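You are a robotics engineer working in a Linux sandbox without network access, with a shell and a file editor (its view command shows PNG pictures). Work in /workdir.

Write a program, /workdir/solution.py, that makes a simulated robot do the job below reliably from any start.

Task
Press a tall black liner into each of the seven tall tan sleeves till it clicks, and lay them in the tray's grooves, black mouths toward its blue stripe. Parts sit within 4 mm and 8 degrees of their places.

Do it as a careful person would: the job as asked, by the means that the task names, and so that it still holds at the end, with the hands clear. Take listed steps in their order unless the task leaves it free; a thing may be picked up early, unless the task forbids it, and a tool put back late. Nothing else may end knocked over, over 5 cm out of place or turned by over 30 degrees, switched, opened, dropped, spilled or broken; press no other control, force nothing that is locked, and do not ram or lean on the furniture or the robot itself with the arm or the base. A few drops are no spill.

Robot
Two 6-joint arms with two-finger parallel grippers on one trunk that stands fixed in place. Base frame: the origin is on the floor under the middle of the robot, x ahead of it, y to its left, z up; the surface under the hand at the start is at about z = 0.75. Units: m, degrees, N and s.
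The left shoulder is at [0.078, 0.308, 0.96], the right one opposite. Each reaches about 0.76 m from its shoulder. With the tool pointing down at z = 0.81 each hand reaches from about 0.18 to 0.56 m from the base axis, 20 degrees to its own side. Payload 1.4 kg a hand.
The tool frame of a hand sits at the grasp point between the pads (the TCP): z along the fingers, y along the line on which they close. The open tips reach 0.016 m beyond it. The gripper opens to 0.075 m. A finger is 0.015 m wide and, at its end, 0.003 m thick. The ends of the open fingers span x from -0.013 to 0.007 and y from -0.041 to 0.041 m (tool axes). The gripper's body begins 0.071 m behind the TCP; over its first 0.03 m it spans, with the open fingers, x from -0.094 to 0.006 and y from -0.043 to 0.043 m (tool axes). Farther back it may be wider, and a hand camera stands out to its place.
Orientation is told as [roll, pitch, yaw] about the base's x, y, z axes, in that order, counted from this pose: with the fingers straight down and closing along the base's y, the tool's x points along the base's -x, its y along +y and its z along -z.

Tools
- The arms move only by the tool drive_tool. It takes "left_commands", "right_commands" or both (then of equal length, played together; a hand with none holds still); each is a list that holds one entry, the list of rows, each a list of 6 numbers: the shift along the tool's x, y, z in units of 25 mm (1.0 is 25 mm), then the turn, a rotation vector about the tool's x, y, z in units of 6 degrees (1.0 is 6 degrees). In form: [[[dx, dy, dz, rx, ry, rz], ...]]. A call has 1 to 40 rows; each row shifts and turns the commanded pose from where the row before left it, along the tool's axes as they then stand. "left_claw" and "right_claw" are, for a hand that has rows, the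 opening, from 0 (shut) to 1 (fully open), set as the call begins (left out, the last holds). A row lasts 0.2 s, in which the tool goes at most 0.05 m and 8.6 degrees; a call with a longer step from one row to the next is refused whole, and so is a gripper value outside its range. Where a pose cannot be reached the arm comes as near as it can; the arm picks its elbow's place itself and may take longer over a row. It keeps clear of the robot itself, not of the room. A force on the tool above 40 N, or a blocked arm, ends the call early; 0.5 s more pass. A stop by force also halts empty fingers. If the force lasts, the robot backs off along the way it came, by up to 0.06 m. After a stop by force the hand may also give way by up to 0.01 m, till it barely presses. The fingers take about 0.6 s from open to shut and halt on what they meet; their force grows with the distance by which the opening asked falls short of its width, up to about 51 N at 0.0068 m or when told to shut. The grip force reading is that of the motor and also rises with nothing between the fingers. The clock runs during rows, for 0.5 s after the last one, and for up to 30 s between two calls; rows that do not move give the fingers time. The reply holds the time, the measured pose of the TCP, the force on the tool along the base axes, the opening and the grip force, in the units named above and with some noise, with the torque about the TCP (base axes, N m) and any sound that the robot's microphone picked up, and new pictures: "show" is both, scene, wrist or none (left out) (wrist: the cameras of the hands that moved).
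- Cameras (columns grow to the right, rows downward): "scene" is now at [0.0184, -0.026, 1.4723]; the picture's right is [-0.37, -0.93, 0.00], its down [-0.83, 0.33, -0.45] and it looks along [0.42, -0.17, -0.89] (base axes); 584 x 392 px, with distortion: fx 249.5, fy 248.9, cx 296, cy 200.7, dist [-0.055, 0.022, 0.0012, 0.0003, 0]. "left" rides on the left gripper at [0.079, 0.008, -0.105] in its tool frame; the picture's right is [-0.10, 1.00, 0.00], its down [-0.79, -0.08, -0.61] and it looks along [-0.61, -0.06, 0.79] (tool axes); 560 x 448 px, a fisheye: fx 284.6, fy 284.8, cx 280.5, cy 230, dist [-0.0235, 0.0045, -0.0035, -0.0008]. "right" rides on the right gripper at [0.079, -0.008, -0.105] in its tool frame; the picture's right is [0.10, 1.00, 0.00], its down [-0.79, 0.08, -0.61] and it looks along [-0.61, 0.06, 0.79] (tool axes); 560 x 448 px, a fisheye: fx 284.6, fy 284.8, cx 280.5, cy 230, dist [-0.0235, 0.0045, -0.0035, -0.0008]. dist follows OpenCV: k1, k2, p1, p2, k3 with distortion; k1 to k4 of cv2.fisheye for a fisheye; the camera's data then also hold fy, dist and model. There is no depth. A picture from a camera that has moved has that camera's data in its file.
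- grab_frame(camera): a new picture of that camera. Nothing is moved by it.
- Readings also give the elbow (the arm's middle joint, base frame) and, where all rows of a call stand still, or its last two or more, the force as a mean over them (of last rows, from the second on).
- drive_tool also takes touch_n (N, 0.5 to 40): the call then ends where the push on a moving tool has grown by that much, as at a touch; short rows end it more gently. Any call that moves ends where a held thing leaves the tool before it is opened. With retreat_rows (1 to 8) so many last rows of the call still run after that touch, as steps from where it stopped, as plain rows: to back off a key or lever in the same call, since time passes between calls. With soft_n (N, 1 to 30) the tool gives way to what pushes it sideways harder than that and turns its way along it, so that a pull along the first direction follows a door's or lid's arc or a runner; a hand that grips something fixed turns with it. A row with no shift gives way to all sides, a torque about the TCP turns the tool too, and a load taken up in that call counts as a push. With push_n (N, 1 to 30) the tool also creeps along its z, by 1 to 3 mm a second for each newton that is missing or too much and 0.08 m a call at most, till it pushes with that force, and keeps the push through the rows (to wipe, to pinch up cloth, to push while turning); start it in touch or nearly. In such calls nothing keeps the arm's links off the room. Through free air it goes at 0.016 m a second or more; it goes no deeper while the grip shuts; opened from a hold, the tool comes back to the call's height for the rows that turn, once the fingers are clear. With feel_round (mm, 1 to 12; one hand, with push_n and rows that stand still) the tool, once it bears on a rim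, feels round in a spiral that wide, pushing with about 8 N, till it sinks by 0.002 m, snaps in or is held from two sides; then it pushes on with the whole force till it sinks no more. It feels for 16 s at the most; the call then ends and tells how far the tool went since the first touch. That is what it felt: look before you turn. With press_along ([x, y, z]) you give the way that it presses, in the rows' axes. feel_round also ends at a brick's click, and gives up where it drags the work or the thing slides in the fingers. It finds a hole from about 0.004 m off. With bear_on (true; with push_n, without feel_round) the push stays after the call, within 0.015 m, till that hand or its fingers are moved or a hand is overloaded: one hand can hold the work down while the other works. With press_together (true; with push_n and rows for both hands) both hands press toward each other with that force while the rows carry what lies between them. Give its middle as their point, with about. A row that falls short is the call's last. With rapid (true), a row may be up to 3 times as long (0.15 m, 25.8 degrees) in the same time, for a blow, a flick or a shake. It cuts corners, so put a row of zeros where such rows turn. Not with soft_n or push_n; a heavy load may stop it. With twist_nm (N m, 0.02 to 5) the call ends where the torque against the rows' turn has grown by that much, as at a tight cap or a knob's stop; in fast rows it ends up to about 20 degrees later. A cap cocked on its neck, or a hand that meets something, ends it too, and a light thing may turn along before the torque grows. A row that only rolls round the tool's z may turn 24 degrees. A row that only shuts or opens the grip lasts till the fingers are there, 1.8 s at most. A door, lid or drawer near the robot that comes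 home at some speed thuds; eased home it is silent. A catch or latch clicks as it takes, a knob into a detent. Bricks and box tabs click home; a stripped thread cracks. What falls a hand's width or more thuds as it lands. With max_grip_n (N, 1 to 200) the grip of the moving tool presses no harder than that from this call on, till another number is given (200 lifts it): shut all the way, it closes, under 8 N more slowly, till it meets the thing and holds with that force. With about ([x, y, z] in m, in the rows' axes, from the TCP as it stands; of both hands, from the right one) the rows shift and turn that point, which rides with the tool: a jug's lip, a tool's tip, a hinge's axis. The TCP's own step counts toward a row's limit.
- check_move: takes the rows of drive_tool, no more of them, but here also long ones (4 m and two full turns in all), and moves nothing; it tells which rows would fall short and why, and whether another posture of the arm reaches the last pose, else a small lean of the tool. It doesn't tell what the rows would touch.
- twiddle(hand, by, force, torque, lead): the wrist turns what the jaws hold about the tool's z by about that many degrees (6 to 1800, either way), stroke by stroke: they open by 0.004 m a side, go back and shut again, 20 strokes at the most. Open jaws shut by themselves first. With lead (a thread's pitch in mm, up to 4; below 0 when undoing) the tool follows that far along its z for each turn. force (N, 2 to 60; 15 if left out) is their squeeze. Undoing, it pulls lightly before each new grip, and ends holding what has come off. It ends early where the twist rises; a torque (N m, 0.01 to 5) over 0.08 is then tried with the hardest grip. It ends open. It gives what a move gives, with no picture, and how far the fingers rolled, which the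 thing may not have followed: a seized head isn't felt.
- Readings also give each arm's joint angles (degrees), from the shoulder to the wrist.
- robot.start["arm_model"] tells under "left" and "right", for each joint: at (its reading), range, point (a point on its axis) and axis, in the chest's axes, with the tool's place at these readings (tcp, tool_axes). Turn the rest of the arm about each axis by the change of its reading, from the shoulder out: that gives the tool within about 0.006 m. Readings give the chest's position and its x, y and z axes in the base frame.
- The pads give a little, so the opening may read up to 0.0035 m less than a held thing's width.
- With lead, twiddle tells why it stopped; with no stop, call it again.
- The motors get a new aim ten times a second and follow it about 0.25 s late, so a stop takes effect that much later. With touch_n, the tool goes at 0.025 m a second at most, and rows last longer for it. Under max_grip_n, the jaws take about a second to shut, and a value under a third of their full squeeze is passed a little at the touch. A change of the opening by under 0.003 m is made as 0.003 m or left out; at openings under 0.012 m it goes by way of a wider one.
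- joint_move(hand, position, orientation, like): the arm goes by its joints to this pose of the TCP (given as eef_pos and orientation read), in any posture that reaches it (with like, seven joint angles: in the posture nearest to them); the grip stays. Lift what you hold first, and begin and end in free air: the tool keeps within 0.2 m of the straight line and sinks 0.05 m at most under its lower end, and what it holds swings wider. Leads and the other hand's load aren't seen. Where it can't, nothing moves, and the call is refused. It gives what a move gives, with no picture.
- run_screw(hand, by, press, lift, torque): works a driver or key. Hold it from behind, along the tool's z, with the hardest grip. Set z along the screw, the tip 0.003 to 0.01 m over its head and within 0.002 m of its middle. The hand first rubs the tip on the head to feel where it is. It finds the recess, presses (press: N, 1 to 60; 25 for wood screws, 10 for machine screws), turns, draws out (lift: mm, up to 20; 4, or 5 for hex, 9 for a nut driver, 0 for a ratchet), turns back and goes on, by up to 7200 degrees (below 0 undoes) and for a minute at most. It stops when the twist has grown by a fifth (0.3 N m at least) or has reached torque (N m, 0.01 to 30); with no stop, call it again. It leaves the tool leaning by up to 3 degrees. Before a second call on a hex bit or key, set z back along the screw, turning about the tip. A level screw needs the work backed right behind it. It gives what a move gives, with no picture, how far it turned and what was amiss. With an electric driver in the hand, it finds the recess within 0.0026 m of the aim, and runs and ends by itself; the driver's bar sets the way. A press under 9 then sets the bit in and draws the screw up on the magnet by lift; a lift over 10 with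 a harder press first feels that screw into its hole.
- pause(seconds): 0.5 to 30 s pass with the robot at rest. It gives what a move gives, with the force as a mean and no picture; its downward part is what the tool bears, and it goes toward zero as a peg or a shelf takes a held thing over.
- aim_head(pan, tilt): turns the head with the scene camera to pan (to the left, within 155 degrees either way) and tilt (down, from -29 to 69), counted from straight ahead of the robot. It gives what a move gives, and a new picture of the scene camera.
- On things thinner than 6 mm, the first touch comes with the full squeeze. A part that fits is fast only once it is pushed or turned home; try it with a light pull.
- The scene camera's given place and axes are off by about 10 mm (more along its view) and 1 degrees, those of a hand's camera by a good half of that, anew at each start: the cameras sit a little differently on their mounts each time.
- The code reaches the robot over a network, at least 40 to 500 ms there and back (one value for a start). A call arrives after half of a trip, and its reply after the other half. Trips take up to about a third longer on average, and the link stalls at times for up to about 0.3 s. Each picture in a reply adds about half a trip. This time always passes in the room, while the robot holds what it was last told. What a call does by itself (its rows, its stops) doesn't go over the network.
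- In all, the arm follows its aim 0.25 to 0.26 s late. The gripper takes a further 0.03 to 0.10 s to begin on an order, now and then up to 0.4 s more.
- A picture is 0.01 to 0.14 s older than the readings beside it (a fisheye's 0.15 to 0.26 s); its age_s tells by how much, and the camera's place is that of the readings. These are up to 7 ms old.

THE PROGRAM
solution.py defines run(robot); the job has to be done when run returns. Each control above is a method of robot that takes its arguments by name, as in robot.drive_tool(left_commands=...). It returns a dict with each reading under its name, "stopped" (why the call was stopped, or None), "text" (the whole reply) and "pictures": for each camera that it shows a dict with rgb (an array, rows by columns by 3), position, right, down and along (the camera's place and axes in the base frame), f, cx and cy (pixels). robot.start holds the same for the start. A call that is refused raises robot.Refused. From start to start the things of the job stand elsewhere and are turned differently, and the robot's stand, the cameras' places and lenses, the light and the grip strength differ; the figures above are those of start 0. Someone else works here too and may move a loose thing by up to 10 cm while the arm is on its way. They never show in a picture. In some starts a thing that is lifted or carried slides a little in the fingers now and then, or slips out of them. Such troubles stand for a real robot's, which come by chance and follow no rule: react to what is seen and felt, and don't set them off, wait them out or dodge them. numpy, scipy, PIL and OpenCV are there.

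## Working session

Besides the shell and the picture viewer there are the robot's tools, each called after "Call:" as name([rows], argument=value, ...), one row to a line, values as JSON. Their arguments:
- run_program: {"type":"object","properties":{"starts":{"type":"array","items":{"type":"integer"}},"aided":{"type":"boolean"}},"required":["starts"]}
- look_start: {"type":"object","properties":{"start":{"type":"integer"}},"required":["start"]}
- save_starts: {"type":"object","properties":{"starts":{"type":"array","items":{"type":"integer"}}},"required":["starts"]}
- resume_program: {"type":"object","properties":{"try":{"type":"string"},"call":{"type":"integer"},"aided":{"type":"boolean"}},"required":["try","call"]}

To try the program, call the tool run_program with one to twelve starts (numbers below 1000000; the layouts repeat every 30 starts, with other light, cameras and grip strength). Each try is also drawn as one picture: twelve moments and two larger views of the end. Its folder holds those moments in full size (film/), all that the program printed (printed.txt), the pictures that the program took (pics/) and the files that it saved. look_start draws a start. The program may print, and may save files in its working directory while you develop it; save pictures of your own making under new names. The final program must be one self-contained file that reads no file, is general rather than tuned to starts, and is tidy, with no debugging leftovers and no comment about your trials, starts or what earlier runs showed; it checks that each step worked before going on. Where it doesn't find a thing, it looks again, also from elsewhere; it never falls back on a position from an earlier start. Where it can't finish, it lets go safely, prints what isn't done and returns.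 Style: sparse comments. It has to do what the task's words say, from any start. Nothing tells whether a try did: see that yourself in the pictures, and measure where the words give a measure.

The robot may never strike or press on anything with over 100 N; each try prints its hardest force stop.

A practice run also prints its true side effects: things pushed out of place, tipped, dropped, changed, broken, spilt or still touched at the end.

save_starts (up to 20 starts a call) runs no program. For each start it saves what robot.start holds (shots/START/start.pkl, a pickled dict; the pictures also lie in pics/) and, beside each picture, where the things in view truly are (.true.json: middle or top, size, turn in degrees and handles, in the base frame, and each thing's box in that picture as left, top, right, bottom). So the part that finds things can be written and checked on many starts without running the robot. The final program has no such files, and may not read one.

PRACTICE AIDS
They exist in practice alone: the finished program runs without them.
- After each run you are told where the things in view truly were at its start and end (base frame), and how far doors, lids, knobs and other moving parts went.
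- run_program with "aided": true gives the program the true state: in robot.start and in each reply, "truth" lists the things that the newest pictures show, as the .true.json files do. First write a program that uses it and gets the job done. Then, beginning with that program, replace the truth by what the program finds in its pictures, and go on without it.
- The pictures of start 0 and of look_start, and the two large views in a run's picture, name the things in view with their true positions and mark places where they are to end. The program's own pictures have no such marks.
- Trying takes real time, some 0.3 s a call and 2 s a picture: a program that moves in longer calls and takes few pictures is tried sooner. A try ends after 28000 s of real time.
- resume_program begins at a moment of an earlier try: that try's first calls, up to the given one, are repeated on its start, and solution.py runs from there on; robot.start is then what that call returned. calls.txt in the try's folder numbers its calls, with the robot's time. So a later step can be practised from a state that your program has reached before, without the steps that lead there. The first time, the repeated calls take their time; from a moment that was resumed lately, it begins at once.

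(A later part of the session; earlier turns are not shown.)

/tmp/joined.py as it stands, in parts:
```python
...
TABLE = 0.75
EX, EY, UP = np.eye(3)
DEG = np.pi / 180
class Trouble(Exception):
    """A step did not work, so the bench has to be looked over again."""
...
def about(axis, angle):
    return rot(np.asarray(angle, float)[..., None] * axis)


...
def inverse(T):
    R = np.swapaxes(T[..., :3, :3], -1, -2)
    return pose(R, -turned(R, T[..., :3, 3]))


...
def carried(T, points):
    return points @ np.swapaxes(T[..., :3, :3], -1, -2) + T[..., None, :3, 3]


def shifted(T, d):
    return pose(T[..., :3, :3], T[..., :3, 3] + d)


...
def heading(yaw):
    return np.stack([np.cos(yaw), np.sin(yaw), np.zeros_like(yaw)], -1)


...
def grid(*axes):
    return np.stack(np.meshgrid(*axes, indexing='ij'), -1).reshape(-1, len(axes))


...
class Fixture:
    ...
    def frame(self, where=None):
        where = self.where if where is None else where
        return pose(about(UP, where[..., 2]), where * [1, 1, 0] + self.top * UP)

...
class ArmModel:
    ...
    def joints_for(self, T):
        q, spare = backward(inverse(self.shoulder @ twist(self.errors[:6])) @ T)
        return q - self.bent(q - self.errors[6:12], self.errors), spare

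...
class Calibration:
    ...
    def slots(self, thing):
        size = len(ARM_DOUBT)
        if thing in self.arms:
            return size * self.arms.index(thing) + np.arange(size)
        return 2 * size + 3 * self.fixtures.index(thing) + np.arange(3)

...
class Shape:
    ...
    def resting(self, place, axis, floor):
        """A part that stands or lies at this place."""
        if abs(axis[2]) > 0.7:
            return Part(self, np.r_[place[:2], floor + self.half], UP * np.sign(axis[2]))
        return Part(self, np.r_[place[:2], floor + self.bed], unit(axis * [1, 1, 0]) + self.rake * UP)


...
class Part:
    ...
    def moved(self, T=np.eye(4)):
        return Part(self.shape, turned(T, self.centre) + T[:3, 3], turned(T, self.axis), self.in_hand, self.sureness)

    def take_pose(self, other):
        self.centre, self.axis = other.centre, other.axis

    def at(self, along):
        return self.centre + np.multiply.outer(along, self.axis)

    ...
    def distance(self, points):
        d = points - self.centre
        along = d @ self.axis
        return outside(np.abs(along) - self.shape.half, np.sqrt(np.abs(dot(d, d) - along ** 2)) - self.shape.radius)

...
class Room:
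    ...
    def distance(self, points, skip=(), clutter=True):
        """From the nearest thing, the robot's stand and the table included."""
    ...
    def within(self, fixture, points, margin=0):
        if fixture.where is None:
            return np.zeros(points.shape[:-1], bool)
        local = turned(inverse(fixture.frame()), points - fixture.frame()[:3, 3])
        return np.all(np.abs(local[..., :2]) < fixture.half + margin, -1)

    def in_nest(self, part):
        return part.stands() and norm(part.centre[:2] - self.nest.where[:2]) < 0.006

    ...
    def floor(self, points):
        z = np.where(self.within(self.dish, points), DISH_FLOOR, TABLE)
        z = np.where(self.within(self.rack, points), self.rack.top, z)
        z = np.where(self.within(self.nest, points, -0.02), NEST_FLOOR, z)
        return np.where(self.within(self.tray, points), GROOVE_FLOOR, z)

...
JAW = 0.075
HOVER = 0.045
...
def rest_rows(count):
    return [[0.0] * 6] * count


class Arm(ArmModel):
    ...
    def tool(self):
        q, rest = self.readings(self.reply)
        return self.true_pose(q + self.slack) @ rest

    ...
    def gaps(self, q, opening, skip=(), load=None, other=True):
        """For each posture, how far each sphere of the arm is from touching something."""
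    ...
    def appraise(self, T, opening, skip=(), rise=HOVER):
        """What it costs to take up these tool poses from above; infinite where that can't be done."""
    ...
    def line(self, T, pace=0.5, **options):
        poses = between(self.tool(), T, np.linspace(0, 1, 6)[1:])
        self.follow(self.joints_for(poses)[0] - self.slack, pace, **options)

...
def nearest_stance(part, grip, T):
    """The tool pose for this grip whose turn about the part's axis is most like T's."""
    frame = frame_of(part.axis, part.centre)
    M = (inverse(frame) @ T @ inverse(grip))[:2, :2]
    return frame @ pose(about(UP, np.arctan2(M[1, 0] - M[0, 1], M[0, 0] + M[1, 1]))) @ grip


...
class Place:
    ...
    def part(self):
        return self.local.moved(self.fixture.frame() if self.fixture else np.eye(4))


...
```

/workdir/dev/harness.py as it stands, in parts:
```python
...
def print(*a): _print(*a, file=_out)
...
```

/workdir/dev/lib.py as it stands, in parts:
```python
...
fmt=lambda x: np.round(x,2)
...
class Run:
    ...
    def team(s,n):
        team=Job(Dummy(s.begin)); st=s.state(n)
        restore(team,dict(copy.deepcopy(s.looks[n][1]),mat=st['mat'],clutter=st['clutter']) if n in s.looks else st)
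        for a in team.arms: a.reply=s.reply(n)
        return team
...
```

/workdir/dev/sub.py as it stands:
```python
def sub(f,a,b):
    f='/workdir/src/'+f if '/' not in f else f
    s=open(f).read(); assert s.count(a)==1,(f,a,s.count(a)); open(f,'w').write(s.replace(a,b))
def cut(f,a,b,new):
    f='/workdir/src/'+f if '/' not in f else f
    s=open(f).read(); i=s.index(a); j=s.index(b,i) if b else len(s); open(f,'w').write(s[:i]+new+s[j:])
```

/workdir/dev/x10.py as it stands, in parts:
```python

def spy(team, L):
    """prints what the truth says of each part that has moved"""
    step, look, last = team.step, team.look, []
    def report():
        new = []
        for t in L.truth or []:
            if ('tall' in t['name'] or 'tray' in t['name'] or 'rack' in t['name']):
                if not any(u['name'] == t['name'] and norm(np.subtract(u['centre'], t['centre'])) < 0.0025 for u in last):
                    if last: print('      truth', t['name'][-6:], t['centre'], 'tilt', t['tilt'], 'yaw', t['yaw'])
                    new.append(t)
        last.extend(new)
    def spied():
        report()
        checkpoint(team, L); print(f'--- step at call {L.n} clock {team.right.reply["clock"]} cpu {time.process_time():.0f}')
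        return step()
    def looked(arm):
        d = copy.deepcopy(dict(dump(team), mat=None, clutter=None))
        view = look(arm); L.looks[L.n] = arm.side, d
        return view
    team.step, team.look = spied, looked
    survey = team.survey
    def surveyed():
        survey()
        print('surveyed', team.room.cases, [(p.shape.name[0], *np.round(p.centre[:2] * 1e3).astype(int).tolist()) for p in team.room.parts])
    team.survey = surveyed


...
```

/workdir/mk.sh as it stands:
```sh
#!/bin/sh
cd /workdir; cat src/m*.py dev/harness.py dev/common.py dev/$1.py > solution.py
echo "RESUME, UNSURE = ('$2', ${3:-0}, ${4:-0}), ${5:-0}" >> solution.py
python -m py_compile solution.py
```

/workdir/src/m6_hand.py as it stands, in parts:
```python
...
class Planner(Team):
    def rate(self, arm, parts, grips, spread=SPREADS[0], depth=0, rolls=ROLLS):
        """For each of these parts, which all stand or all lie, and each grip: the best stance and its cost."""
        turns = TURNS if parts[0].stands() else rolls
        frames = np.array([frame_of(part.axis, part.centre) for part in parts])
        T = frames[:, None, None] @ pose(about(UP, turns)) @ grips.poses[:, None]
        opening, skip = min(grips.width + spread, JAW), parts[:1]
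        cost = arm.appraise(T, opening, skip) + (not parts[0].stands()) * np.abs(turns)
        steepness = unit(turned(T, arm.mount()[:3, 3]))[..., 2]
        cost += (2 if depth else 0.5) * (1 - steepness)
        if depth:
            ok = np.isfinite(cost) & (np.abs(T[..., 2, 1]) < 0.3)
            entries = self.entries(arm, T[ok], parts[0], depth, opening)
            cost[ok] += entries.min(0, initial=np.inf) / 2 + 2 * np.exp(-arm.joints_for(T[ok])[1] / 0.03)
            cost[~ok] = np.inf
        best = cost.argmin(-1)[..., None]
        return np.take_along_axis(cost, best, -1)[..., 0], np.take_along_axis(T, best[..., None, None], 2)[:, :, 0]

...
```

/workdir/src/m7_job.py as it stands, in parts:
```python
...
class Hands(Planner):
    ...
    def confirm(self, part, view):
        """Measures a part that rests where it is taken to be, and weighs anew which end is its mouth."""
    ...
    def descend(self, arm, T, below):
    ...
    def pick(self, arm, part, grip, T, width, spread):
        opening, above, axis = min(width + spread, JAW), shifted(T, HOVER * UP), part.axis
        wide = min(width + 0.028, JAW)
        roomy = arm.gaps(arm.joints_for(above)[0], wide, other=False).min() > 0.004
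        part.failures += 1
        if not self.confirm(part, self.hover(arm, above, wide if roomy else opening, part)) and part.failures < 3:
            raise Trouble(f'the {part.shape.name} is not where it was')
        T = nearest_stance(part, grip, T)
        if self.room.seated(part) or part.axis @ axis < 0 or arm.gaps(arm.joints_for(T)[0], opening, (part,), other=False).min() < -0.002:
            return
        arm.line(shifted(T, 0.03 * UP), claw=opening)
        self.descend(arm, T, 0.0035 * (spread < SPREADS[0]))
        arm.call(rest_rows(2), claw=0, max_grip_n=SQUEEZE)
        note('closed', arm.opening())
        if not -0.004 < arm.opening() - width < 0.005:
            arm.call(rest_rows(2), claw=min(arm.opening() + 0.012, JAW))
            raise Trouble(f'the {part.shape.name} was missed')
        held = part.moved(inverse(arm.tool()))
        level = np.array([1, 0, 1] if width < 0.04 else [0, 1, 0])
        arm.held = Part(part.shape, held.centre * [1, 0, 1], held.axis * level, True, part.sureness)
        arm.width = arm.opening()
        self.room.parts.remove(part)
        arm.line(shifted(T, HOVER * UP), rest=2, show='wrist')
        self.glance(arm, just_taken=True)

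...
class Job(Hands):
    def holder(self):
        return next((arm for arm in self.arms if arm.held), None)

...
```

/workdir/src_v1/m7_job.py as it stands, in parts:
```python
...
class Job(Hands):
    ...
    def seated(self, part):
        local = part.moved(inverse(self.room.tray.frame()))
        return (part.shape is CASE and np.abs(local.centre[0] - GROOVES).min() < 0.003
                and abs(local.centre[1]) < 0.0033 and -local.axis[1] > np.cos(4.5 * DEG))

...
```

```bash
cd /workdir/dev; cat > _e.py <<'EOF'
from sub import *
sub('m6_hand.py',"""            entries = self.entries(""","""            ok[ok] = np.isfinite(arm.appraise(shifted(T[ok], -0.003 * UP), grips.width))
            entries = self.entries(""")
EOF
python _e.py; grep -B7 -A12 'was missed' ../runs/030_start1015/out.txt | grep -v '] look' | cut -c1-200;  grep -B9 -A10 'did not stay' ../runs/030_start1016/out.txt | cut -c1-200 | head -18; grep -A12 'did not stay' ../runs/030_start1016/out.txt | tail -4 | cut -c1-300; cat k2.py
```

```text
[617] confirmed sleeve [0.6, 1.0] [0.07, -0.01, -0.36] 0.6666667
--- step at call 617 clock 1499.8 cpu 63
[617] fetch 9.22 right liner [596.29, -118.23, 760.67] [-0.22, 0.97, 0.04] grip [-0.94, -0.0, -0.34] [15.4, 0.0, -3.12] 0.02 [28.86, 67.28, -33.88, 40.04, -24.08, -72.98]
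[619] confirmed liner [0.93, 1.0] [0.38, 0.42, 0.13] 0.9789525
[624] down [-3.0, 0.3, -2.35]
[625] closed 0.0
the liner was missed; looking again
surveyed 6 [('c', 282, 280), ('c', 281, 17), ('c', 281, 193), ('c', 280, 105), ('c', 282, 237), ('c', 282, 62), ('s', 480, 65), ('l', 622, -115)]
--- step at call 634 clock 1561.0 cpu 66
[634] fetch 9.88 right liner [622.21, -114.51, 760.62] [-0.16, 0.99, 0.04] grip [-1.0, -0.0, -0.0] [15.0, 0.0, 8.5] 0.02 [24.01, 65.95, -35.41, 36.86, -4.32, -75.76]
[636] confirmed liner [0.9, 0.93] [-0.11, 0.39, 0.03] 1.0952541
[640] down [0.01, -0.7, 0.81]
--- step at call 161 clock 398.0 cpu 24
[161] deliver 5.26 [348.0, 220.0, 761.5] [-0.5, -0.87, 0.0] [-45.2, 34.16, 35.29, 27.7, 29.51, 71.13]
[162] look left {2: 7} [-0.03, -0.03, -0.02, -0.05, -0.02, 0.01] 
[162] held 1.0 [0.71, 1.0] [14.88, 0.25, 22.5] [-0.87, -0.01, -0.5]
[163] look left {} [0.0, 0.0, 0.0, 0.0, 0.0, 0.0] 
[163] held 1.0 [0.71, 1.0] [14.88, 0.25, 22.5] [-0.87, -0.01, -0.5]
[166] down [-1.0, -0.21, 0.12]
[169] look left {2: 7} [-0.01, -0.01, -0.0, -0.01, -0.0, 0.0] 
[169] not confirmed [1.0, 0.03] [-3096.33, 3594.0]
the case did not stay where it was put; looking again
[172] look right {0: 146, 1: 142, 2: 32} [-0.05, -0.04, -0.06, -0.12, 0.04, 0.08] 
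[173] look right {0: 122, 1: 31, 2: 32} [-0.08, 0.0, -0.02, -0.08, -0.15, -0.05] 
[174] look right {0: 135, 1: 137, 2: 32} [0.04, -0.0, -0.01, -0.05, -0.03, -0.1] 
[176] look left {0: 110, 1: 141, 2: 32} [-0.04, -0.01, -0.02, -0.03, -0.08, -0.15] 
[177] look left {0: 216, 1: 84, 2: 31} [-0.0, -0.01, -0.02, -0.08, 0.02, -0.03] 
[178] look left {0: 197, 1: 142, 2: 32} [0.03, 0.04, 0.04, 0.07, 0.12, 0.12] 
surveyed 2 [('s', 535, 144), ('s', 537, 90), ('s', 532, 37), ('s', 463, 64), ('s', 464, 128), ('l', 415, -296), ('l', 600, -137), ('l', 515, -449), ('l', 633, -376), ('l', 328, -382), ('c', 313, -269)
--- step at call 178 clock 453.8 cpu 27
[178] fetch 2.1 left case [330.48, 229.23, 761.83] [-0.5, -0.86, -0.01] grip [-0.94, -0.0, 0.34] [11.9, 0.0, 0.12] 0.02 [1.22, 33.95, 29.27, 36.74, -15.11, -58.14]
[179] look left {} [0.0, 0.0, 0.0, 0.0, 0.0, 0.0] 
[179] confirmed case [1.0, 0.94] [-2.2, 1.26, 0.26] 0.67
[185] down [-0.52, 0.13, -0.6]
# crops round the known part nearest to a place: run:call:x:y ...
from lib import *
ims=[];L=[];runs={}
for a in sys.argv[2:]:
    s,n,x,y=a.split(':'); R=runs.setdefault(s,Run(f'{sys.argv[1]}_start{s}')); team,arm,v=R.at(int(n)); room=team.room
    p=min(room.parts,key=lambda p:norm(p.centre[:2]-[float(x),float(y)])); T=R.to_true(room,int(n)); q=p.moved(T)
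    t=min([t for t in R.truth(int(n)) if 'tall' in t['name']],key=lambda t:norm(q.centre-t['centre']),default=None)
    print(a,p.shape.name,p.agreement([v],room.hider(p)),t and (t['name'][-6:],(q.centre-t['centre'])*1e3,t['tilt']))
    ims.append(crop(v,[p],room.hider(p),3,60,None,room.fixtures)); L.append(a)
sheet(ims,'a',4,1,L)
```

```bash
cd /workdir/dev; for f in ../runs/030_*/out.txt; do echo "$(echo $f | cut -c18-21) $(grep '] pressed' $f | awk -F'[][, ]+' '{printf "%s(%.0f) ", $4, $7}')"; done;  for f in ../runs/02[67]_*/out.txt; do echo -n "$(grep '] pressed' $f | awk -F'[][, ]+' '{printf "%.0f ", $7}')| "; done
```

```text
1009 16(18) 24(24) 20(20) 12(12) 22(24) 12(11) 24(25) 
1010 22(24) 24(26) 22(22) 27(26) 16(16) 24(23) 12(13) 
1011 16(16) 20(22) 12(13) 16(18) 24(25) 20(22) 20(20) 
1012 16(17) 20(21) 12(14) 16(16) 26(26) 25(26) 22(23) 
1013 16(17) 16(18) 20(21) 20(21) 20(20) 16(18) 16(17) 
1014 20(22) 25(24) 12(13) 12(14) 22(22) 22(23) 25(26) 
1015 16(15) 24(24) 22(22) 16(18) 26(25) 20(20) 12(13) 
1016 25(26) 12(14) 20(21) 20(21) 16(17) 12(13) 20(21) 
1017 27(27) 22(22) 22(22) 12(13) 20(20) 24(24) 20(19) 
1018 12(14) 22(22) 24(26) 16(18) 20(21) 24(25) 16(18) 
1019 25(25) 22(22) 26(26) 27(26) 20(20) 16(18) 
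1020 12(13) 20(20) 20(20) 30(28) 12(13) 16(17) 20(20) 
13 28 17 24 14 21 17 | 21 28 28 16 25 21 24 | 20 20 18 28 26 24 21 | 26 21 26 17 20 16 21 | 23 26 24 17 28 17 23 | 25 17 21 28 24 26 12 | | 24 24 25 13 24 27 17 | 23 20 29 28 19 29 | 16 20 28 15 23 18 24 | 27 14 14 12 27 19 28 | 20 26 17 19 18 22 21 | 20 30 28 23 14 12 22 | 25 24 21 22 22 17 17 | 28 24 28 17 20 21 18 | 27 22 22 27 12 21 26 | 17 27 20 30 19 13 24 | 28 24 16 27 27 28 13 | 27 18 21 16 21 12 14 | 21 12 18 20 18 28 16 | 
```

```bash
cd /workdir/dev; cat > _e.py <<'EOF'
from sub import *
cut('m7_job.py',"        opening, above, axis = min(width + spread","        self.descend(arm, T, 0.0035",'''        def widest(T, least):
            q = arm.joints_for(T)[0]
            openings = np.minimum(width + np.array([0.028, 0.02, spread]), JAW)
            return next((w for w in openings if arm.gaps(q, w, (part,), other=False).min() > least), openings[-1])

        above, axis = shifted(T, HOVER * UP), part.axis
        part.failures += 1
        if not self.confirm(part, self.hover(arm, above, widest(above, 0.004), part)) and part.failures < 3:
            raise Trouble(f'the {part.shape.name} is not where it was')
        T = nearest_stance(part, grip, T)
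        gap = arm.gaps(arm.joints_for(T)[0], min(width + spread, JAW), (part,), other=False).min()
        if self.room.seated(part) or part.axis @ axis < 0 or gap < -0.002:
            return
        arm.line(shifted(T, 0.03 * UP), claw=widest(T, min(gap - 0.0005, 0.006)))
''')
EOF
python _e.py; cat x10.py > x12.py; python - <<'EOF'
s=open('/workdir/dev/x12.py').read()
s=s.replace("    spy(team, L)\n","    spy(team, L); inject(team, L, robot)\n")
s+='''

def inject(team, L, robot):
    """faults for practice: drops, and wrong beliefs in place of slides and of things that were moved"""
    rng = np.random.default_rng(int(abs(robot.start['right_eef_pos'][0] * 1e4 + robot.start['left_eef_pos'][1] * 1e7)))
    room, choose, hover, step = team.room, team.choose, team.hover, team.step
    drive = L.drive_tool
    def dropping(**k):
        for arm in team.arms:
            rows = k.get(arm.side + '_commands', [[]])[0]
            if arm.held and len(rows) > 9 and arm.tool()[2, 3] > TABLE + 0.04 and rng.random() < DROPS:
                n = rng.integers(1, len(rows) - 3)
                r = drive(**{arm.side + '_commands': [rows[:n]]})
                print(f'[{L.n}] INJECT drop {arm.held.shape.name} at', r[arm.side + '_eef_pos'])
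                drive(**{arm.side + '_commands': [rows[n:]], arm.side + '_claw': min(1, (arm.width + 0.012) / JAW)})
                return drive(**{**k, arm.side + '_commands': [rest_rows(2)], arm.side + '_claw': 0})
        return drive(**k)
    L.drive_tool = dropping
    def chosen(parts, places):
        cost, plan = choose(parts, places); part = plan[1]
        if not room.in_nest(part) and not room.within(room.tray, part.centre) and rng.random() < MOVES:
            was = part.moved()
            for _ in range(40):
                spot = was.centre + heading(rng.uniform(0, 7)) * rng.uniform(0.01, 0.1)
                part.take_pose(part.shape.resting(spot, about(UP, rng.uniform(-0.5, 0.5)) @ was.axis, room.floor(spot)))
                if room.distance(part.at(np.linspace(-0.02, 0.02, 5)) + 0.01 * UP, (part,)).min() > 0.018:
                    try:
                        result = choose([part], places)
                    except Trouble:
                        continue
                    print(f'[{L.n}] INJECT move {part.shape.name}', fmt((was.centre - part.centre) * 1e3))
                    return result
            part.take_pose(was)
        return cost, plan
    team.choose = chosen
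    def hovering(arm, T, *a):
        return hover(arm, T, *a)
    def stepping():
        arm = team.holder()
        if arm and arm.width < 0.04 and rng.random() < SLIDING_P:
            h = arm.held; d = rng.choice([-1, 1]) * rng.uniform(0.003, 0.01); a = rng.uniform(-15, 15) * DEG * (rng.random() < 0.6)
            R = about(EY, a); c = np.array([0, 0, 0.01])
            h.centre, h.axis = c + R @ (h.centre + d * h.axis - c), R @ h.axis
            print(f'[{L.n}] INJECT slide {h.shape.name}', round(d * 1e3, 1), round(a / DEG))
        elif rng.random() < SHIFTS:
            f = [room.tray, room.tray, room.rack, room.dish][rng.integers(4)]
            for _ in range(60):
                if f.where is None: break
                new = f.where + np.r_[heading(rng.uniform(0, 7))[:2] * rng.uniform(0.01, 0.1), rng.uniform(-0.15, 0.15)]
                riders = [p for p in room.parts if room.within(f, p.centre)]
                rim = carried(f.frame(new), grid(np.linspace(-1, 1, 15) * f.half[0], np.linspace(-1, 1, 9) * f.half[1], [0]))
                if rim[:, 0].min() > 0.17 and not any(room.within(g, rim).any() for g in [*room.fixtures, room.dish] if g is not f) \\
                        and all(p.distance(rim * [1, 1, 0] + p.centre[2] * UP).min() > 0 for p in room.parts if p not in riders):
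                    M = f.frame(new) @ inverse(f.frame())
                    for p in riders: p.take_pose(p.moved(M))
                    print(f'[{L.n}] INJECT shift', ['tray', 'rack', 'nest', 'dish'][[*room.fixtures, room.dish].index(f)], fmt((f.where - new) * [1e3, 1e3, 57]))
                    if f is not room.dish: team.calibration.mean[team.calibration.slots(f)] += new - f.where
                    f.where = new
                    break
        return step()
    team.step = stepping


DROPS, MOVES, SLIDING_P, SHIFTS = 0.03, 0.07, 0.12, 0.03
'''
s=s.replace('''    def hovering(arm, T, *a):
        return hover(arm, T, *a)
''','')
open('/workdir/dev/x12.py','w').write(s)
EOF
cd /workdir; ./mk.sh x12 none 0 0 0; cd dev; OMP_NUM_THREADS=1 timeout 300 python p1.py 030_start1016
```

```text
030_start1016 Sr30+7>N Lr52+7>N Cr60-7>m Cr110+7>G | Sr30+7>N Lr52+7>N Cr60-7>m Cr110+7>G | Sr30+7>N Lr80--10>m Lr52+7>N Cr60-7>m Cr110+7>G | Sr45+16>N Lr110+-10>m Lr52+7>N Cr60-7>m Cr110+7>G | Sr45+16>N Lr120-7>m Lr52+7>N Cr60-7>m Cr110+7>G | Sr45-7>N Lr100--10>m Lr52+7>N Cr60-7>m Cr110+7>G | Sr45-7>N Lr90-7T>m Lr52+7>N Cr60-7>m Cr110+7>G | 35
```

```bash
cd /workdir/dev; cat > _e.py <<'EOF'
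from sub import *
cut('m7_job.py',"        def widest(T, least):","        self.descend(arm, T, 0.0035",'''        def gap(T, spread):
            return arm.gaps(arm.joints_for(T)[0], min(width + spread, JAW), (part,), other=False).min()

        def widest(T):
            return width + next((s for s in (0.028, 0.02) if gap(T, s) > 0.006), spread)

        above, axis = shifted(T, HOVER * UP), part.axis
        part.failures += 1
        if not self.confirm(part, self.hover(arm, above, min(widest(above), JAW), part)) and part.failures < 3:
            raise Trouble(f'the {part.shape.name} is not where it was')
        T = nearest_stance(part, grip, T)
        if self.room.seated(part) or part.axis @ axis < 0 or gap(T, spread) < -0.002:
            return
        arm.line(shifted(T, 0.03 * UP), claw=widest(shifted(T, 0.004 * UP)))
''')
EOF
python _e.py; cd ..; ./mk.sh x12 none 0 0 0
```

```text
(no output)
```

Call:
run_program(starts=[2001,2005,2008,2013,2016,2019,2022,2026,2029,2033], aided=true)

```text
start 2001: the program ran to its end; ended at 2843 s after 997 calls; force stops 0; side effects: none; picture: runs/031_start2001/film.png
truly, at the start (base frame, m): striped grooved tray middle [0.326, 0.103, 0.756], turned -87.0 degrees; tall tan sleeve middle [0.557, 0.271, 0.783], turned -95.0 degrees; tall tan sleeve middle [0.555, 0.217, 0.783], turned -95.0 degrees; tall tan sleeve middle [0.546, 0.163, 0.783], turned -95.0 degrees; tall tan sleeve middle [0.544, 0.109, 0.783], turned -95.0 degrees; tall tan sleeve middle [0.466, 0.118, 0.783], turned -95.0 degrees; tall tan sleeve middle [0.484, 0.26, 0.766], turned -86.0 degrees; tall tan sleeve middle [0.478, 0.196, 0.766], turned -101.0 degrees; tall black liner middle [0.615, -0.232, 0.761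], turned -127.0 degrees; tall black liner middle [0.335, -0.353, 0.761], turned 71.0 degrees; tall black liner middle [0.387, -0.132, 0.761], turned -170.0 degrees; tall black liner middle [0.598, -0.156, 0.761], turned -131.0 degrees; tall black liner middle [0.267, -0.217, 0.761], turned -149.0 degrees; tall black liner middle [0.57, -0.014, 0.761], turned 122.0 degrees; tall black liner middle [0.562, -0.251, 0.761], turned -99.0 degrees; liner rack middle [0.49, -0.175, 0.758], turned -90.0 degrees
truly, at the end (base frame, m): striped grooved tray middle [0.327, 0.101, 0.756], turned -87.0 degrees; tall tan sleeve middle [0.327, 0.1, 0.766], turned 93.0 degrees; tall tan sleeve middle [0.335, -0.03, 0.766], turned 93.0 degrees; tall tan sleeve middle [0.332, 0.013, 0.766], turned 93.0 degrees; tall tan sleeve middle [0.329, 0.057, 0.766], turned 92.0 degrees; tall black liner middle [0.33, -0.031, 0.766], turned -87.0 degrees; tall black liner middle [0.327, 0.012, 0.766], turned 93.0 degrees; tall black liner middle [0.324, 0.057, 0.766], turned 92.0 degrees; green hose plug middle [0.285, -0.424, 0.756], turned -178.0 degrees; black hose plug middle [0.388, -0.424, 0.756], turned -178.0 degrees; yellow hose plug middle [0.478, -0.459, 0.756], turned -178.0 degrees; blue hose plug middle [0.432, -0.579, 0.756], turned -178.0 degrees; liner rack middle [0.489, -0.176, 0.758], turned -90.0 degrees; grey sleeve tray middle [0.504, 0.194, 0.758], turned -95.0 degrees

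start 2005: the program ran to its end; ended at 3953 s after 1400 calls; force stops 0; side effects: none; picture: runs/031_start2005/film.png
truly, at the start (base frame, m): striped grooved tray middle [0.285, 0.141, 0.756], turned -91.0 degrees; tall tan sleeve middle [0.527, 0.323, 0.783], turned -99.0 degrees; tall tan sleeve middle [0.522, 0.27, 0.783], turned -99.0 degrees; tall tan sleeve middle [0.509, 0.217, 0.783], turned -99.0 degrees; tall tan sleeve middle [0.504, 0.163, 0.783], turned -99.0 degrees; tall tan sleeve middle [0.427, 0.177, 0.783], turned -99.0 degrees; tall tan sleeve middle [0.454, 0.318, 0.766], turned -90.0 degrees; tall tan sleeve middle [0.443, 0.254, 0.766], turned -105.0 degrees; tall black liner middle [0.583, 0.042, 0.761], turned 125.0 degrees; tall black liner middle [0.349, -0.07, 0.761], turned 16.0 degrees; tall black liner middle [0.292, -0.201, 0.761], turned -119.0 degrees; tall black liner middle [0.419, -0.137, 0.761], turned -87.0 degrees; tall black liner middle [0.444, -0.313, 0.761], turned -95.0 degrees; tall black liner middle [0.595, -0.125, 0.761], turned -78.0 degrees; tall black liner middle [0.527, 0.014, 0.761], turned 81.0 degrees; grey sleeve tray middle [0.469, 0.251, 0.758], turned -99.0 degrees
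truly, at the end (base frame, m): striped grooved tray middle [0.284, 0.138, 0.756], turned -91.0 degrees; tall tan sleeve middle [0.285, 0.182, 0.766], turned 89.0 degrees; tall tan sleeve middle [0.283, 0.05, 0.766], turned -91.0 degrees; tall tan sleeve middle [0.285, 0.138, 0.766], turned -91.0 degrees; tall tan sleeve middle [0.307, -0.158, 0.779], turned 108.0 degrees; tall tan sleeve middle [0.283, 0.006, 0.766], turned 89.0 degrees; tall tan sleeve middle [0.284, 0.094, 0.766], turned 89.0 degrees; tall tan sleeve middle [0.287, 0.226, 0.766], turned 89.0 degrees; tall black liner middle [0.279, 0.006, 0.766], turned 89.0 degrees; tall black liner middle [0.307, -0.158, 0.784], turned -87.0 degrees; green hose plug middle [0.285, -0.374, 0.756], turned -178.0 degrees; black hose plug middle [0.388, -0.374, 0.756], turned -178.0 degrees; yellow hose plug middle [0.478, -0.409, 0.756], turned -178.0 degrees; blue hose plug middle [0.432, -0.529, 0.756], turned -178.0 degrees; grey sleeve tray middle [0.469, 0.251, 0.758], turned -99.0 degrees

start 2008: the program ran to its end; ended at 1820 s after 760 calls; force stops 0; side effects: none; picture: runs/031_start2008/film.png
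truly, at the start (base frame, m): striped grooved tray middle [0.267, -0.06, 0.756], turned 89.0 degrees; tall tan sleeve middle [0.477, 0.194, 0.783], turned -86.0 degrees; tall tan sleeve middle [0.483, 0.141, 0.783], turned -86.0 degrees; tall tan sleeve middle [0.483, 0.087, 0.783], turned -86.0 degrees; tall tan sleeve middle [0.49, 0.033, 0.783], turned -86.0 degrees; tall tan sleeve middle [0.412, 0.029, 0.783], turned -86.0 degrees; tall tan sleeve middle [0.406, 0.172, 0.766], turned -77.0 degrees; tall tan sleeve middle [0.411, 0.108, 0.766], turned -92.0 degrees; tall black liner middle [0.555, -0.091, 0.761], turned 150.0 degrees; tall black liner middle [0.566, -0.024, 0.761], turned -112.0 degrees; tall black liner middle [0.55, -0.157, 0.761], turned 173.0 degrees; tall black liner middle [0.283, -0.383, 0.761], turned 1.0 degrees; tall black liner middle [0.274, -0.31, 0.761], turned 130.0 degrees; tall black liner middle [0.473, -0.069, 0.76], turned -6.0 degrees; tall black liner middle [0.408, -0.43, 0.761], turned -52.0 degrees; liner rack middle [0.44, -0.275, 0.758], turned -90.0 degrees
truly, at the end (base frame, m): striped grooved tray middle [0.265, -0.064, 0.756], turned 88.0 degrees; tall tan sleeve middle [0.263, -0.108, 0.766], turned -92.0 degrees; tall tan sleeve middle [0.265, -0.063, 0.766], turned -92.0 degrees; tall tan sleeve middle [0.266, 0.025, 0.766], turned 88.0 degrees; tall tan sleeve middle [0.261, -0.152, 0.766], turned -92.0 degrees; tall tan sleeve middle [0.261, -0.195, 0.766], turned -91.0 degrees; tall tan sleeve middle [0.265, -0.019, 0.766], turned -92.0 degrees; tall tan sleeve middle [0.269, 0.069, 0.766], turned 88.0 degrees; tall black liner middle [0.27, -0.064, 0.766], turned 88.0 degrees; tall black liner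 middle [0.27, -0.019, 0.766], turned 88.0 degrees; tall black liner middle [0.268, -0.108, 0.766], turned -92.0 degrees; tall black liner middle [0.265, -0.152, 0.766], turned -92.0 degrees; tall black liner middle [0.271, 0.025, 0.766], turned 89.0 degrees; tall black liner middle [0.273, 0.069, 0.766], turned -92.0 degrees; tall black liner middle [0.265, -0.196, 0.766], turned -91.0 degrees; green hose plug middle [0.235, -0.524, 0.756], turned -178.0 degrees

start 2013: the program ran to its end; ended at 1833 s after 791 calls; force stops 0; side effects: none; picture: runs/031_start2013/film.png
truly, at the start (base frame, m): striped grooved tray middle [0.335, -0.14, 0.756], turned -90.0 degrees; tall tan sleeve middle [0.545, 0.114, 0.783], turned -87.0 degrees; tall tan sleeve middle [0.551, 0.06, 0.783], turned -87.0 degrees; tall tan sleeve middle [0.55, 0.006, 0.783], turned -87.0 degrees; tall tan sleeve middle [0.556, -0.048, 0.783], turned -87.0 degrees; tall tan sleeve middle [0.478, -0.051, 0.783], turned -87.0 degrees; tall tan sleeve middle [0.474, 0.092, 0.766], turned -78.0 degrees; tall tan sleeve middle [0.478, 0.028, 0.766], turned -93.0 degrees; tall black liner middle [0.281, -0.441, 0.761], turned 24.0 degrees; tall black liner middle [0.373, -0.408, 0.761], turned -26.0 degrees; tall black liner middle [0.657, -0.302, 0.761], turned -40.0 degrees; tall black liner middle [0.414, -0.245, 0.761], turned -114.0 degrees; tall black liner middle [0.562, -0.185, 0.761], turned 13.0 degrees; tall black liner middle [0.594, -0.405, 0.761], turned -78.0 degrees; tall black liner middle [0.249, -0.191, 0.76], turned 134.0 degrees; liner rack middle [0.49, -0.325, 0.758], turned -90.0 degrees
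truly, at the end (base frame, m): striped grooved tray middle [0.334, -0.14, 0.756], turned -90.0 degrees; tall tan sleeve middle [0.335, -0.097, 0.766], turned -90.0 degrees; tall tan sleeve middle [0.334, -0.228, 0.766], turned 90.0 degrees; tall tan sleeve middle [0.335, -0.008, 0.766], turned -90.0 degrees; tall tan sleeve middle [0.336, -0.184, 0.766], turned 90.0 degrees; tall tan sleeve middle [0.336, -0.273, 0.766], turned 90.0 degrees; tall tan sleeve middle [0.334, -0.141, 0.766], turned -90.0 degrees; tall tan sleeve middle [0.334, -0.053, 0.766], turned -90.0 degrees; tall black liner middle [0.33, -0.141, 0.766], turned 90.0 degrees; tall black liner middle [0.332, -0.184, 0.766], turned 90.0 degrees; tall black liner middle [0.33, -0.053, 0.766], turned 90.0 degrees; tall black liner middle [0.33, -0.228, 0.766], turned 90.0 degrees; tall black liner middle [0.331, -0.273, 0.766], turned 90.0 degrees; tall black liner middle [0.331, -0.008, 0.766], turned -90.0 degrees; tall black liner middle [0.331, -0.097, 0.766], turned -90.0 degrees; green hose plug middle [0.285, -0.574, 0.756], turned -178.0 degrees

start 2016: the program ran to its end; ended at 1529 s after 624 calls; force stops 0; side effects: none; picture: runs/031_start2016/film.png
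truly, at the start (base frame, m): striped grooved tray middle [0.347, 0.013, 0.756], turned -86.0 degrees; tall tan sleeve middle [0.609, 0.286, 0.783], turned -94.0 degrees; tall tan sleeve middle [0.608, 0.231, 0.783], turned -94.0 degrees; tall tan sleeve middle [0.601, 0.178, 0.783], turned -94.0 degrees; tall tan sleeve middle [0.6, 0.124, 0.783], turned -94.0 degrees; tall tan sleeve middle [0.522, 0.13, 0.783], turned -94.0 degrees; tall tan sleeve middle [0.536, 0.273, 0.766], turned -85.0 degrees; tall tan sleeve middle [0.532, 0.208, 0.766], turned -100.0 degrees; tall black liner middle [0.353, -0.202, 0.761], turned 74.0 degrees; tall black liner middle [0.534, -0.341, 0.761], turned -161.0 degrees; tall black liner middle [0.451, -0.11, 0.761], turned 81.0 degrees; tall black liner middle [0.65, -0.007, 0.761], turned -166.0 degrees; tall black liner middle [0.445, 0.001, 0.761], turned -92.0 degrees; tall black liner middle [0.426, -0.192, 0.761], turned -174.0 degrees; tall black liner middle [0.651, -0.141, 0.761], turned 76.0 degrees; green hose plug middle [0.335, -0.424, 0.756], turned -178.0 degrees
truly, at the end (base frame, m): striped grooved tray middle [0.348, 0.015, 0.756], turned -86.0 degrees; tall tan sleeve middle [0.354, -0.074, 0.766], turned 94.0 degrees; tall tan sleeve middle [0.35, -0.029, 0.766], turned 94.0 degrees; tall tan sleeve middle [0.347, 0.015, 0.766], turned -86.0 degrees; tall tan sleeve middle [0.339, 0.146, 0.766], turned -86.0 degrees; tall tan sleeve middle [0.357, -0.116, 0.766], turned 94.0 degrees; tall tan sleeve middle [0.348, 0.059, 0.766], turned -86.0 degrees; tall tan sleeve middle [0.343, 0.103, 0.766], turned -86.0 degrees; tall black liner middle [0.349, -0.074, 0.766], turned 94.0 degrees; tall black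 liner middle [0.334, 0.146, 0.766], turned 94.0 degrees; tall black liner middle [0.346, -0.029, 0.766], turned 94.0 degrees; tall black liner middle [0.343, 0.058, 0.766], turned 94.0 degrees; tall black liner middle [0.353, -0.117, 0.766], turned 94.0 degrees; tall black liner middle [0.342, 0.015, 0.766], turned 94.0 degrees; tall black liner middle [0.338, 0.103, 0.766], turned 94.0 degrees; green hose plug middle [0.335, -0.424, 0.756], turned -178.0 degrees

start 2019: the program ran to its end; ended at 2107 s after 838 calls; force stops 0; side effects: none; picture: runs/031_start2019/film.png
truly, at the start (base frame, m): striped grooved tray middle [0.335, -0.14, 0.756], turned -90.0 degrees; tall tan sleeve middle [0.549, 0.036, 0.783], turned -90.0 degrees; tall tan sleeve middle [0.552, -0.018, 0.783], turned -90.0 degrees; tall tan sleeve middle [0.474, -0.017, 0.783], turned -90.0 degrees; tall tan sleeve middle [0.478, 0.126, 0.766], turned -81.0 degrees; tall tan sleeve middle [0.478, 0.062, 0.766], turned -96.0 degrees; tall black liner middle [0.582, -0.261, 0.761], turned -104.0 degrees; tall black liner middle [0.246, -0.17, 0.761], turned -36.0 degrees; tall black liner middle [0.517, -0.483, 0.761], turned -21.0 degrees; tall black liner middle [0.445, -0.191, 0.761], turned 0.0 degrees; tall black liner middle [0.603, -0.104, 0.761], turned 114.0 degrees; tall black liner middle [0.538, -0.125, 0.761], turned -92.0 degrees; tall black liner middle [0.385, -0.352, 0.761], turned 0.0 degrees; silver punch plate middle [0.47, 0.572, 0.772], turned -90.0 degrees; plate rest middle [0.515, 0.572, 0.758], turned -90.0 degrees; liner rack middle [0.49, -0.325, 0.758], turned -90.0 degrees
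truly, at the end (base frame, m): striped grooved tray middle [0.335, -0.142, 0.756], turned -90.0 degrees; tall tan sleeve middle [0.335, -0.097, 0.766], turned 90.0 degrees; tall tan sleeve middle [0.336, -0.053, 0.766], turned 90.0 degrees; tall tan sleeve middle [0.336, -0.186, 0.766], turned 90.0 degrees; tall tan sleeve middle [0.335, -0.01, 0.766], turned 91.0 degrees; tall tan sleeve middle [0.338, -0.274, 0.766], turned 90.0 degrees; tall tan sleeve middle [0.337, -0.142, 0.766], turned 90.0 degrees; tall tan sleeve middle [0.337, -0.23, 0.766], turned 90.0 degrees; tall black liner middle [0.333, -0.142, 0.766], turned 91.0 degrees; tall black liner middle [0.333, -0.23, 0.766], turned 90.0 degrees; tall black liner middle [0.333, -0.274, 0.766], turned 90.0 degrees; tall black liner middle [0.331, -0.186, 0.766], turned 90.0 degrees; tall black liner middle [0.331, -0.097, 0.766], turned 90.0 degrees; tall black liner middle [0.331, -0.053, 0.766], turned 90.0 degrees; tall black liner middle [0.33, -0.01, 0.766], turned 90.0 degrees; green hose plug middle [0.285, -0.574, 0.756], turned -178.0 degrees

start 2022: the program ran to its end; ended at 4072 s after 1288 calls; force stops 0; side effects: liner rack was pushed out of place; picture: runs/031_start2022/film.png
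truly, at the start (base frame, m): striped grooved tray middle [0.34, -0.086, 0.756], turned -92.0 degrees; tall tan sleeve middle [0.586, 0.168, 0.783], turned -95.0 degrees; tall tan sleeve middle [0.584, 0.114, 0.783], turned -95.0 degrees; tall tan sleeve middle [0.576, 0.06, 0.783], turned -95.0 degrees; tall tan sleeve middle [0.574, 0.006, 0.783], turned -95.0 degrees; tall tan sleeve middle [0.497, 0.014, 0.783], turned -95.0 degrees; tall tan sleeve middle [0.513, 0.156, 0.766], turned -86.0 degrees; tall tan sleeve middle [0.507, 0.092, 0.766], turned -101.0 degrees; tall black liner middle [0.583, -0.221, 0.761], turned -158.0 degrees; tall black liner middle [0.458, -0.143, 0.761], turned 16.0 degrees; tall black liner middle [0.601, -0.373, 0.761], turned -43.0 degrees; tall black liner middle [0.312, -0.349, 0.761], turned 174.0 degrees; tall black liner middle [0.332, -0.294, 0.761], turned 149.0 degrees; tall black liner middle [0.535, -0.128, 0.76], turned 45.0 degrees; tall black liner middle [0.241, -0.073, 0.761], turned 64.0 degrees; liner rack middle [0.49, -0.275, 0.758], turned -90.0 degrees
truly, at the end (base frame, m): striped grooved tray middle [0.333, -0.085, 0.756], turned -91.0 degrees; tall tan sleeve middle [0.48, -0.09, 0.787], turned 2.0 degrees; tall tan sleeve middle [0.331, -0.218, 0.766], turned 89.0 degrees; tall tan sleeve middle [0.332, -0.173, 0.766], turned -91.0 degrees; tall tan sleeve middle [0.332, -0.086, 0.766], turned -91.0 degrees; tall tan sleeve middle [0.335, 0.047, 0.766], turned 89.0 degrees; tall tan sleeve middle [0.433, -0.047, 0.762], turned 140.0 degrees; tall tan sleeve middle [0.336, 0.002, 0.766], turned -91.0 degrees; tall black liner middle [0.326, -0.218, 0.766], turned -91.0 degrees; tall black liner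 middle [0.328, -0.086, 0.766], turned 89.0 degrees; tall black liner middle [0.33, 0.047, 0.766], turned -91.0 degrees; tall black liner middle [0.331, 0.002, 0.766], turned 89.0 degrees; tall black liner middle [0.48, -0.089, 0.793], turned -132.0 degrees; tall black liner middle [0.328, -0.173, 0.766], turned -90.0 degrees; green hose plug middle [0.285, -0.524, 0.756], turned -178.0 degrees; black hose plug middle [0.388, -0.524, 0.756], turned -178.0 degrees

start 2026: the program ran to its end; ended at 1971 s after 776 calls; force stops 0; side effects: none; picture: runs/031_start2026/film.png
truly, at the start (base frame, m): striped grooved tray middle [0.335, -0.14, 0.756], turned -90.0 degrees; tall tan sleeve middle [0.535, 0.13, 0.783], turned -85.0 degrees; tall tan sleeve middle [0.542, 0.076, 0.783], turned -85.0 degrees; tall tan sleeve middle [0.543, 0.022, 0.783], turned -85.0 degrees; tall tan sleeve middle [0.55, -0.032, 0.783], turned -85.0 degrees; tall tan sleeve middle [0.472, -0.037, 0.783], turned -85.0 degrees; tall tan sleeve middle [0.465, 0.106, 0.766], turned -76.0 degrees; tall tan sleeve middle [0.47, 0.042, 0.766], turned -91.0 degrees; tall black liner middle [0.524, -0.5, 0.761], turned 3.0 degrees; tall black liner middle [0.243, -0.192, 0.761], turned 151.0 degrees; tall black liner middle [0.469, -0.199, 0.761], turned -2.0 degrees; tall black liner middle [0.614, -0.258, 0.761], turned 123.0 degrees; tall black liner middle [0.397, -0.386, 0.761], turned 21.0 degrees; tall black liner middle [0.423, -0.244, 0.761], turned -87.0 degrees; tall black liner middle [0.561, -0.287, 0.761], turned 90.0 degrees; silver punch plate middle [0.47, 0.572, 0.772], turned -90.0 degrees
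truly, at the end (base frame, m): striped grooved tray middle [0.334, -0.139, 0.756], turned -90.0 degrees; tall tan sleeve middle [0.335, -0.007, 0.766], turned 90.0 degrees; tall tan sleeve middle [0.336, -0.051, 0.766], turned 90.0 degrees; tall tan sleeve middle [0.334, -0.271, 0.766], turned -90.0 degrees; tall tan sleeve middle [0.334, -0.139, 0.766], turned 90.0 degrees; tall tan sleeve middle [0.335, -0.182, 0.766], turned 90.0 degrees; tall tan sleeve middle [0.334, -0.094, 0.766], turned 89.0 degrees; tall tan sleeve middle [0.334, -0.227, 0.766], turned 90.0 degrees; tall black liner middle [0.331, -0.182, 0.766], turned 90.0 degrees; tall black liner middle [0.33, -0.094, 0.766], turned 89.0 degrees; tall black liner middle [0.33, -0.271, 0.766], turned 90.0 degrees; tall black liner middle [0.33, -0.227, 0.766], turned -90.0 degrees; tall black liner middle [0.33, -0.139, 0.766], turned 90.0 degrees; tall black liner middle [0.331, -0.007, 0.766], turned 90.0 degrees; tall black liner middle [0.331, -0.051, 0.766], turned 90.0 degrees; green hose plug middle [0.285, -0.574, 0.756], turned -178.0 degrees

start 2029: the program ran to its end; ended at 1810 s after 678 calls; force stops 0; side effects: none; picture: runs/031_start2029/film.png
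truly, at the start (base frame, m): striped grooved tray middle [0.358, 0.086, 0.756], turned -89.0 degrees; tall tan sleeve middle [0.594, 0.238, 0.783], turned -88.0 degrees; tall tan sleeve middle [0.599, 0.184, 0.783], turned -88.0 degrees; tall tan sleeve middle [0.597, 0.13, 0.783], turned -88.0 degrees; tall tan sleeve middle [0.602, 0.076, 0.783], turned -88.0 degrees; tall tan sleeve middle [0.524, 0.074, 0.783], turned -88.0 degrees; tall tan sleeve middle [0.523, 0.217, 0.766], turned -79.0 degrees; tall tan sleeve middle [0.525, 0.153, 0.766], turned -94.0 degrees; tall black liner middle [0.657, -0.155, 0.761], turned 103.0 degrees; tall black liner middle [0.443, -0.256, 0.761], turned -113.0 degrees; tall black liner middle [0.452, -0.058, 0.761], turned -65.0 degrees; tall black liner middle [0.648, -0.364, 0.761], turned 177.0 degrees; tall black liner middle [0.383, -0.26, 0.761], turned -98.0 degrees; tall black liner middle [0.683, -0.246, 0.761], turned -116.0 degrees; tall black liner middle [0.347, -0.162, 0.761], turned -107.0 degrees; green hose plug middle [0.335, -0.474, 0.756], turned -178.0 degrees
truly, at the end (base frame, m): striped grooved tray middle [0.358, 0.087, 0.756], turned -89.0 degrees; tall tan sleeve middle [0.358, 0.042, 0.766], turned -91.0 degrees; tall tan sleeve middle [0.361, -0.046, 0.766], turned -89.0 degrees; tall tan sleeve middle [0.357, 0.086, 0.766], turned 91.0 degrees; tall tan sleeve middle [0.36, -0.002, 0.766], turned 89.0 degrees; tall tan sleeve middle [0.356, 0.175, 0.766], turned 91.0 degrees; tall tan sleeve middle [0.358, 0.131, 0.766], turned 91.0 degrees; tall tan sleeve middle [0.355, 0.218, 0.766], turned 90.0 degrees; tall black liner middle [0.35, 0.218, 0.766], turned 91.0 degrees; tall black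 liner middle [0.353, 0.042, 0.766], turned 91.0 degrees; tall black liner middle [0.352, 0.175, 0.766], turned -89.0 degrees; tall black liner middle [0.353, 0.086, 0.766], turned 91.0 degrees; tall black liner middle [0.356, -0.002, 0.766], turned -89.0 degrees; tall black liner middle [0.353, 0.131, 0.766], turned 91.0 degrees; tall black liner middle [0.357, -0.046, 0.766], turned 91.0 degrees; green hose plug middle [0.335, -0.474, 0.756], turned -178.0 degrees

start 2033: the program ran to its end; ended at 4260 s after 1325 calls; force stops 0; side effects: none; picture: runs/031_start2033/film.png
truly, at the start (base frame, m): striped grooved tray middle [0.287, -0.013, 0.756], turned -90.0 degrees; tall tan sleeve middle [0.501, 0.236, 0.783], turned -90.0 degrees; tall tan sleeve middle [0.504, 0.182, 0.783], turned -90.0 degrees; tall tan sleeve middle [0.5, 0.128, 0.783], turned -90.0 degrees; tall tan sleeve middle [0.503, 0.074, 0.783], turned -90.0 degrees; tall tan sleeve middle [0.425, 0.075, 0.783], turned -90.0 degrees; tall tan sleeve middle [0.429, 0.218, 0.766], turned -81.0 degrees; tall tan sleeve middle [0.429, 0.154, 0.766], turned -96.0 degrees; tall black liner middle [0.345, -0.392, 0.761], turned 179.0 degrees; tall black liner middle [0.198, -0.031, 0.761], turned -66.0 degrees; tall black liner middle [0.515, -0.054, 0.761], turned -70.0 degrees; tall black liner middle [0.554, -0.148, 0.761], turned -132.0 degrees; tall black liner middle [0.543, -0.259, 0.761], turned -123.0 degrees; tall black liner middle [0.579, -0.37, 0.761], turned -17.0 degrees; tall black liner middle [0.419, 0.007, 0.761], turned 12.0 degrees; liner rack middle [0.44, -0.225, 0.758], turned -90.0 degrees
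truly, at the end (base frame, m): striped grooved tray middle [0.285, -0.02, 0.756], turned -90.0 degrees; tall tan sleeve middle [0.286, 0.113, 0.766], turned 90.0 degrees; tall tan sleeve middle [0.286, 0.069, 0.766], turned -90.0 degrees; tall tan sleeve middle [0.286, 0.025, 0.766], turned -90.0 degrees; tall tan sleeve middle [0.286, -0.151, 0.766], turned 90.0 degrees; tall tan sleeve middle [0.43, -0.04, 0.787], turned -148.0 degrees; tall tan sleeve middle [0.286, -0.063, 0.766], turned -90.0 degrees; tall tan sleeve middle [0.286, -0.02, 0.766], turned -90.0 degrees; tall black liner middle [0.281, 0.025, 0.766], turned -90.0 degrees; tall black liner middle [0.281, -0.02, 0.766], turned 90.0 degrees; tall black liner middle [0.282, -0.151, 0.766], turned 90.0 degrees; tall black liner middle [0.43, -0.04, 0.792], turned 107.0 degrees; tall black liner middle [0.282, -0.063, 0.766], turned -90.0 degrees; green hose plug middle [0.235, -0.474, 0.756], turned -178.0 degrees; black hose plug middle [0.338, -0.474, 0.756], turned -178.0 degrees; yellow hose plug middle [0.428, -0.509, 0.756], turned -178.0 degrees
```

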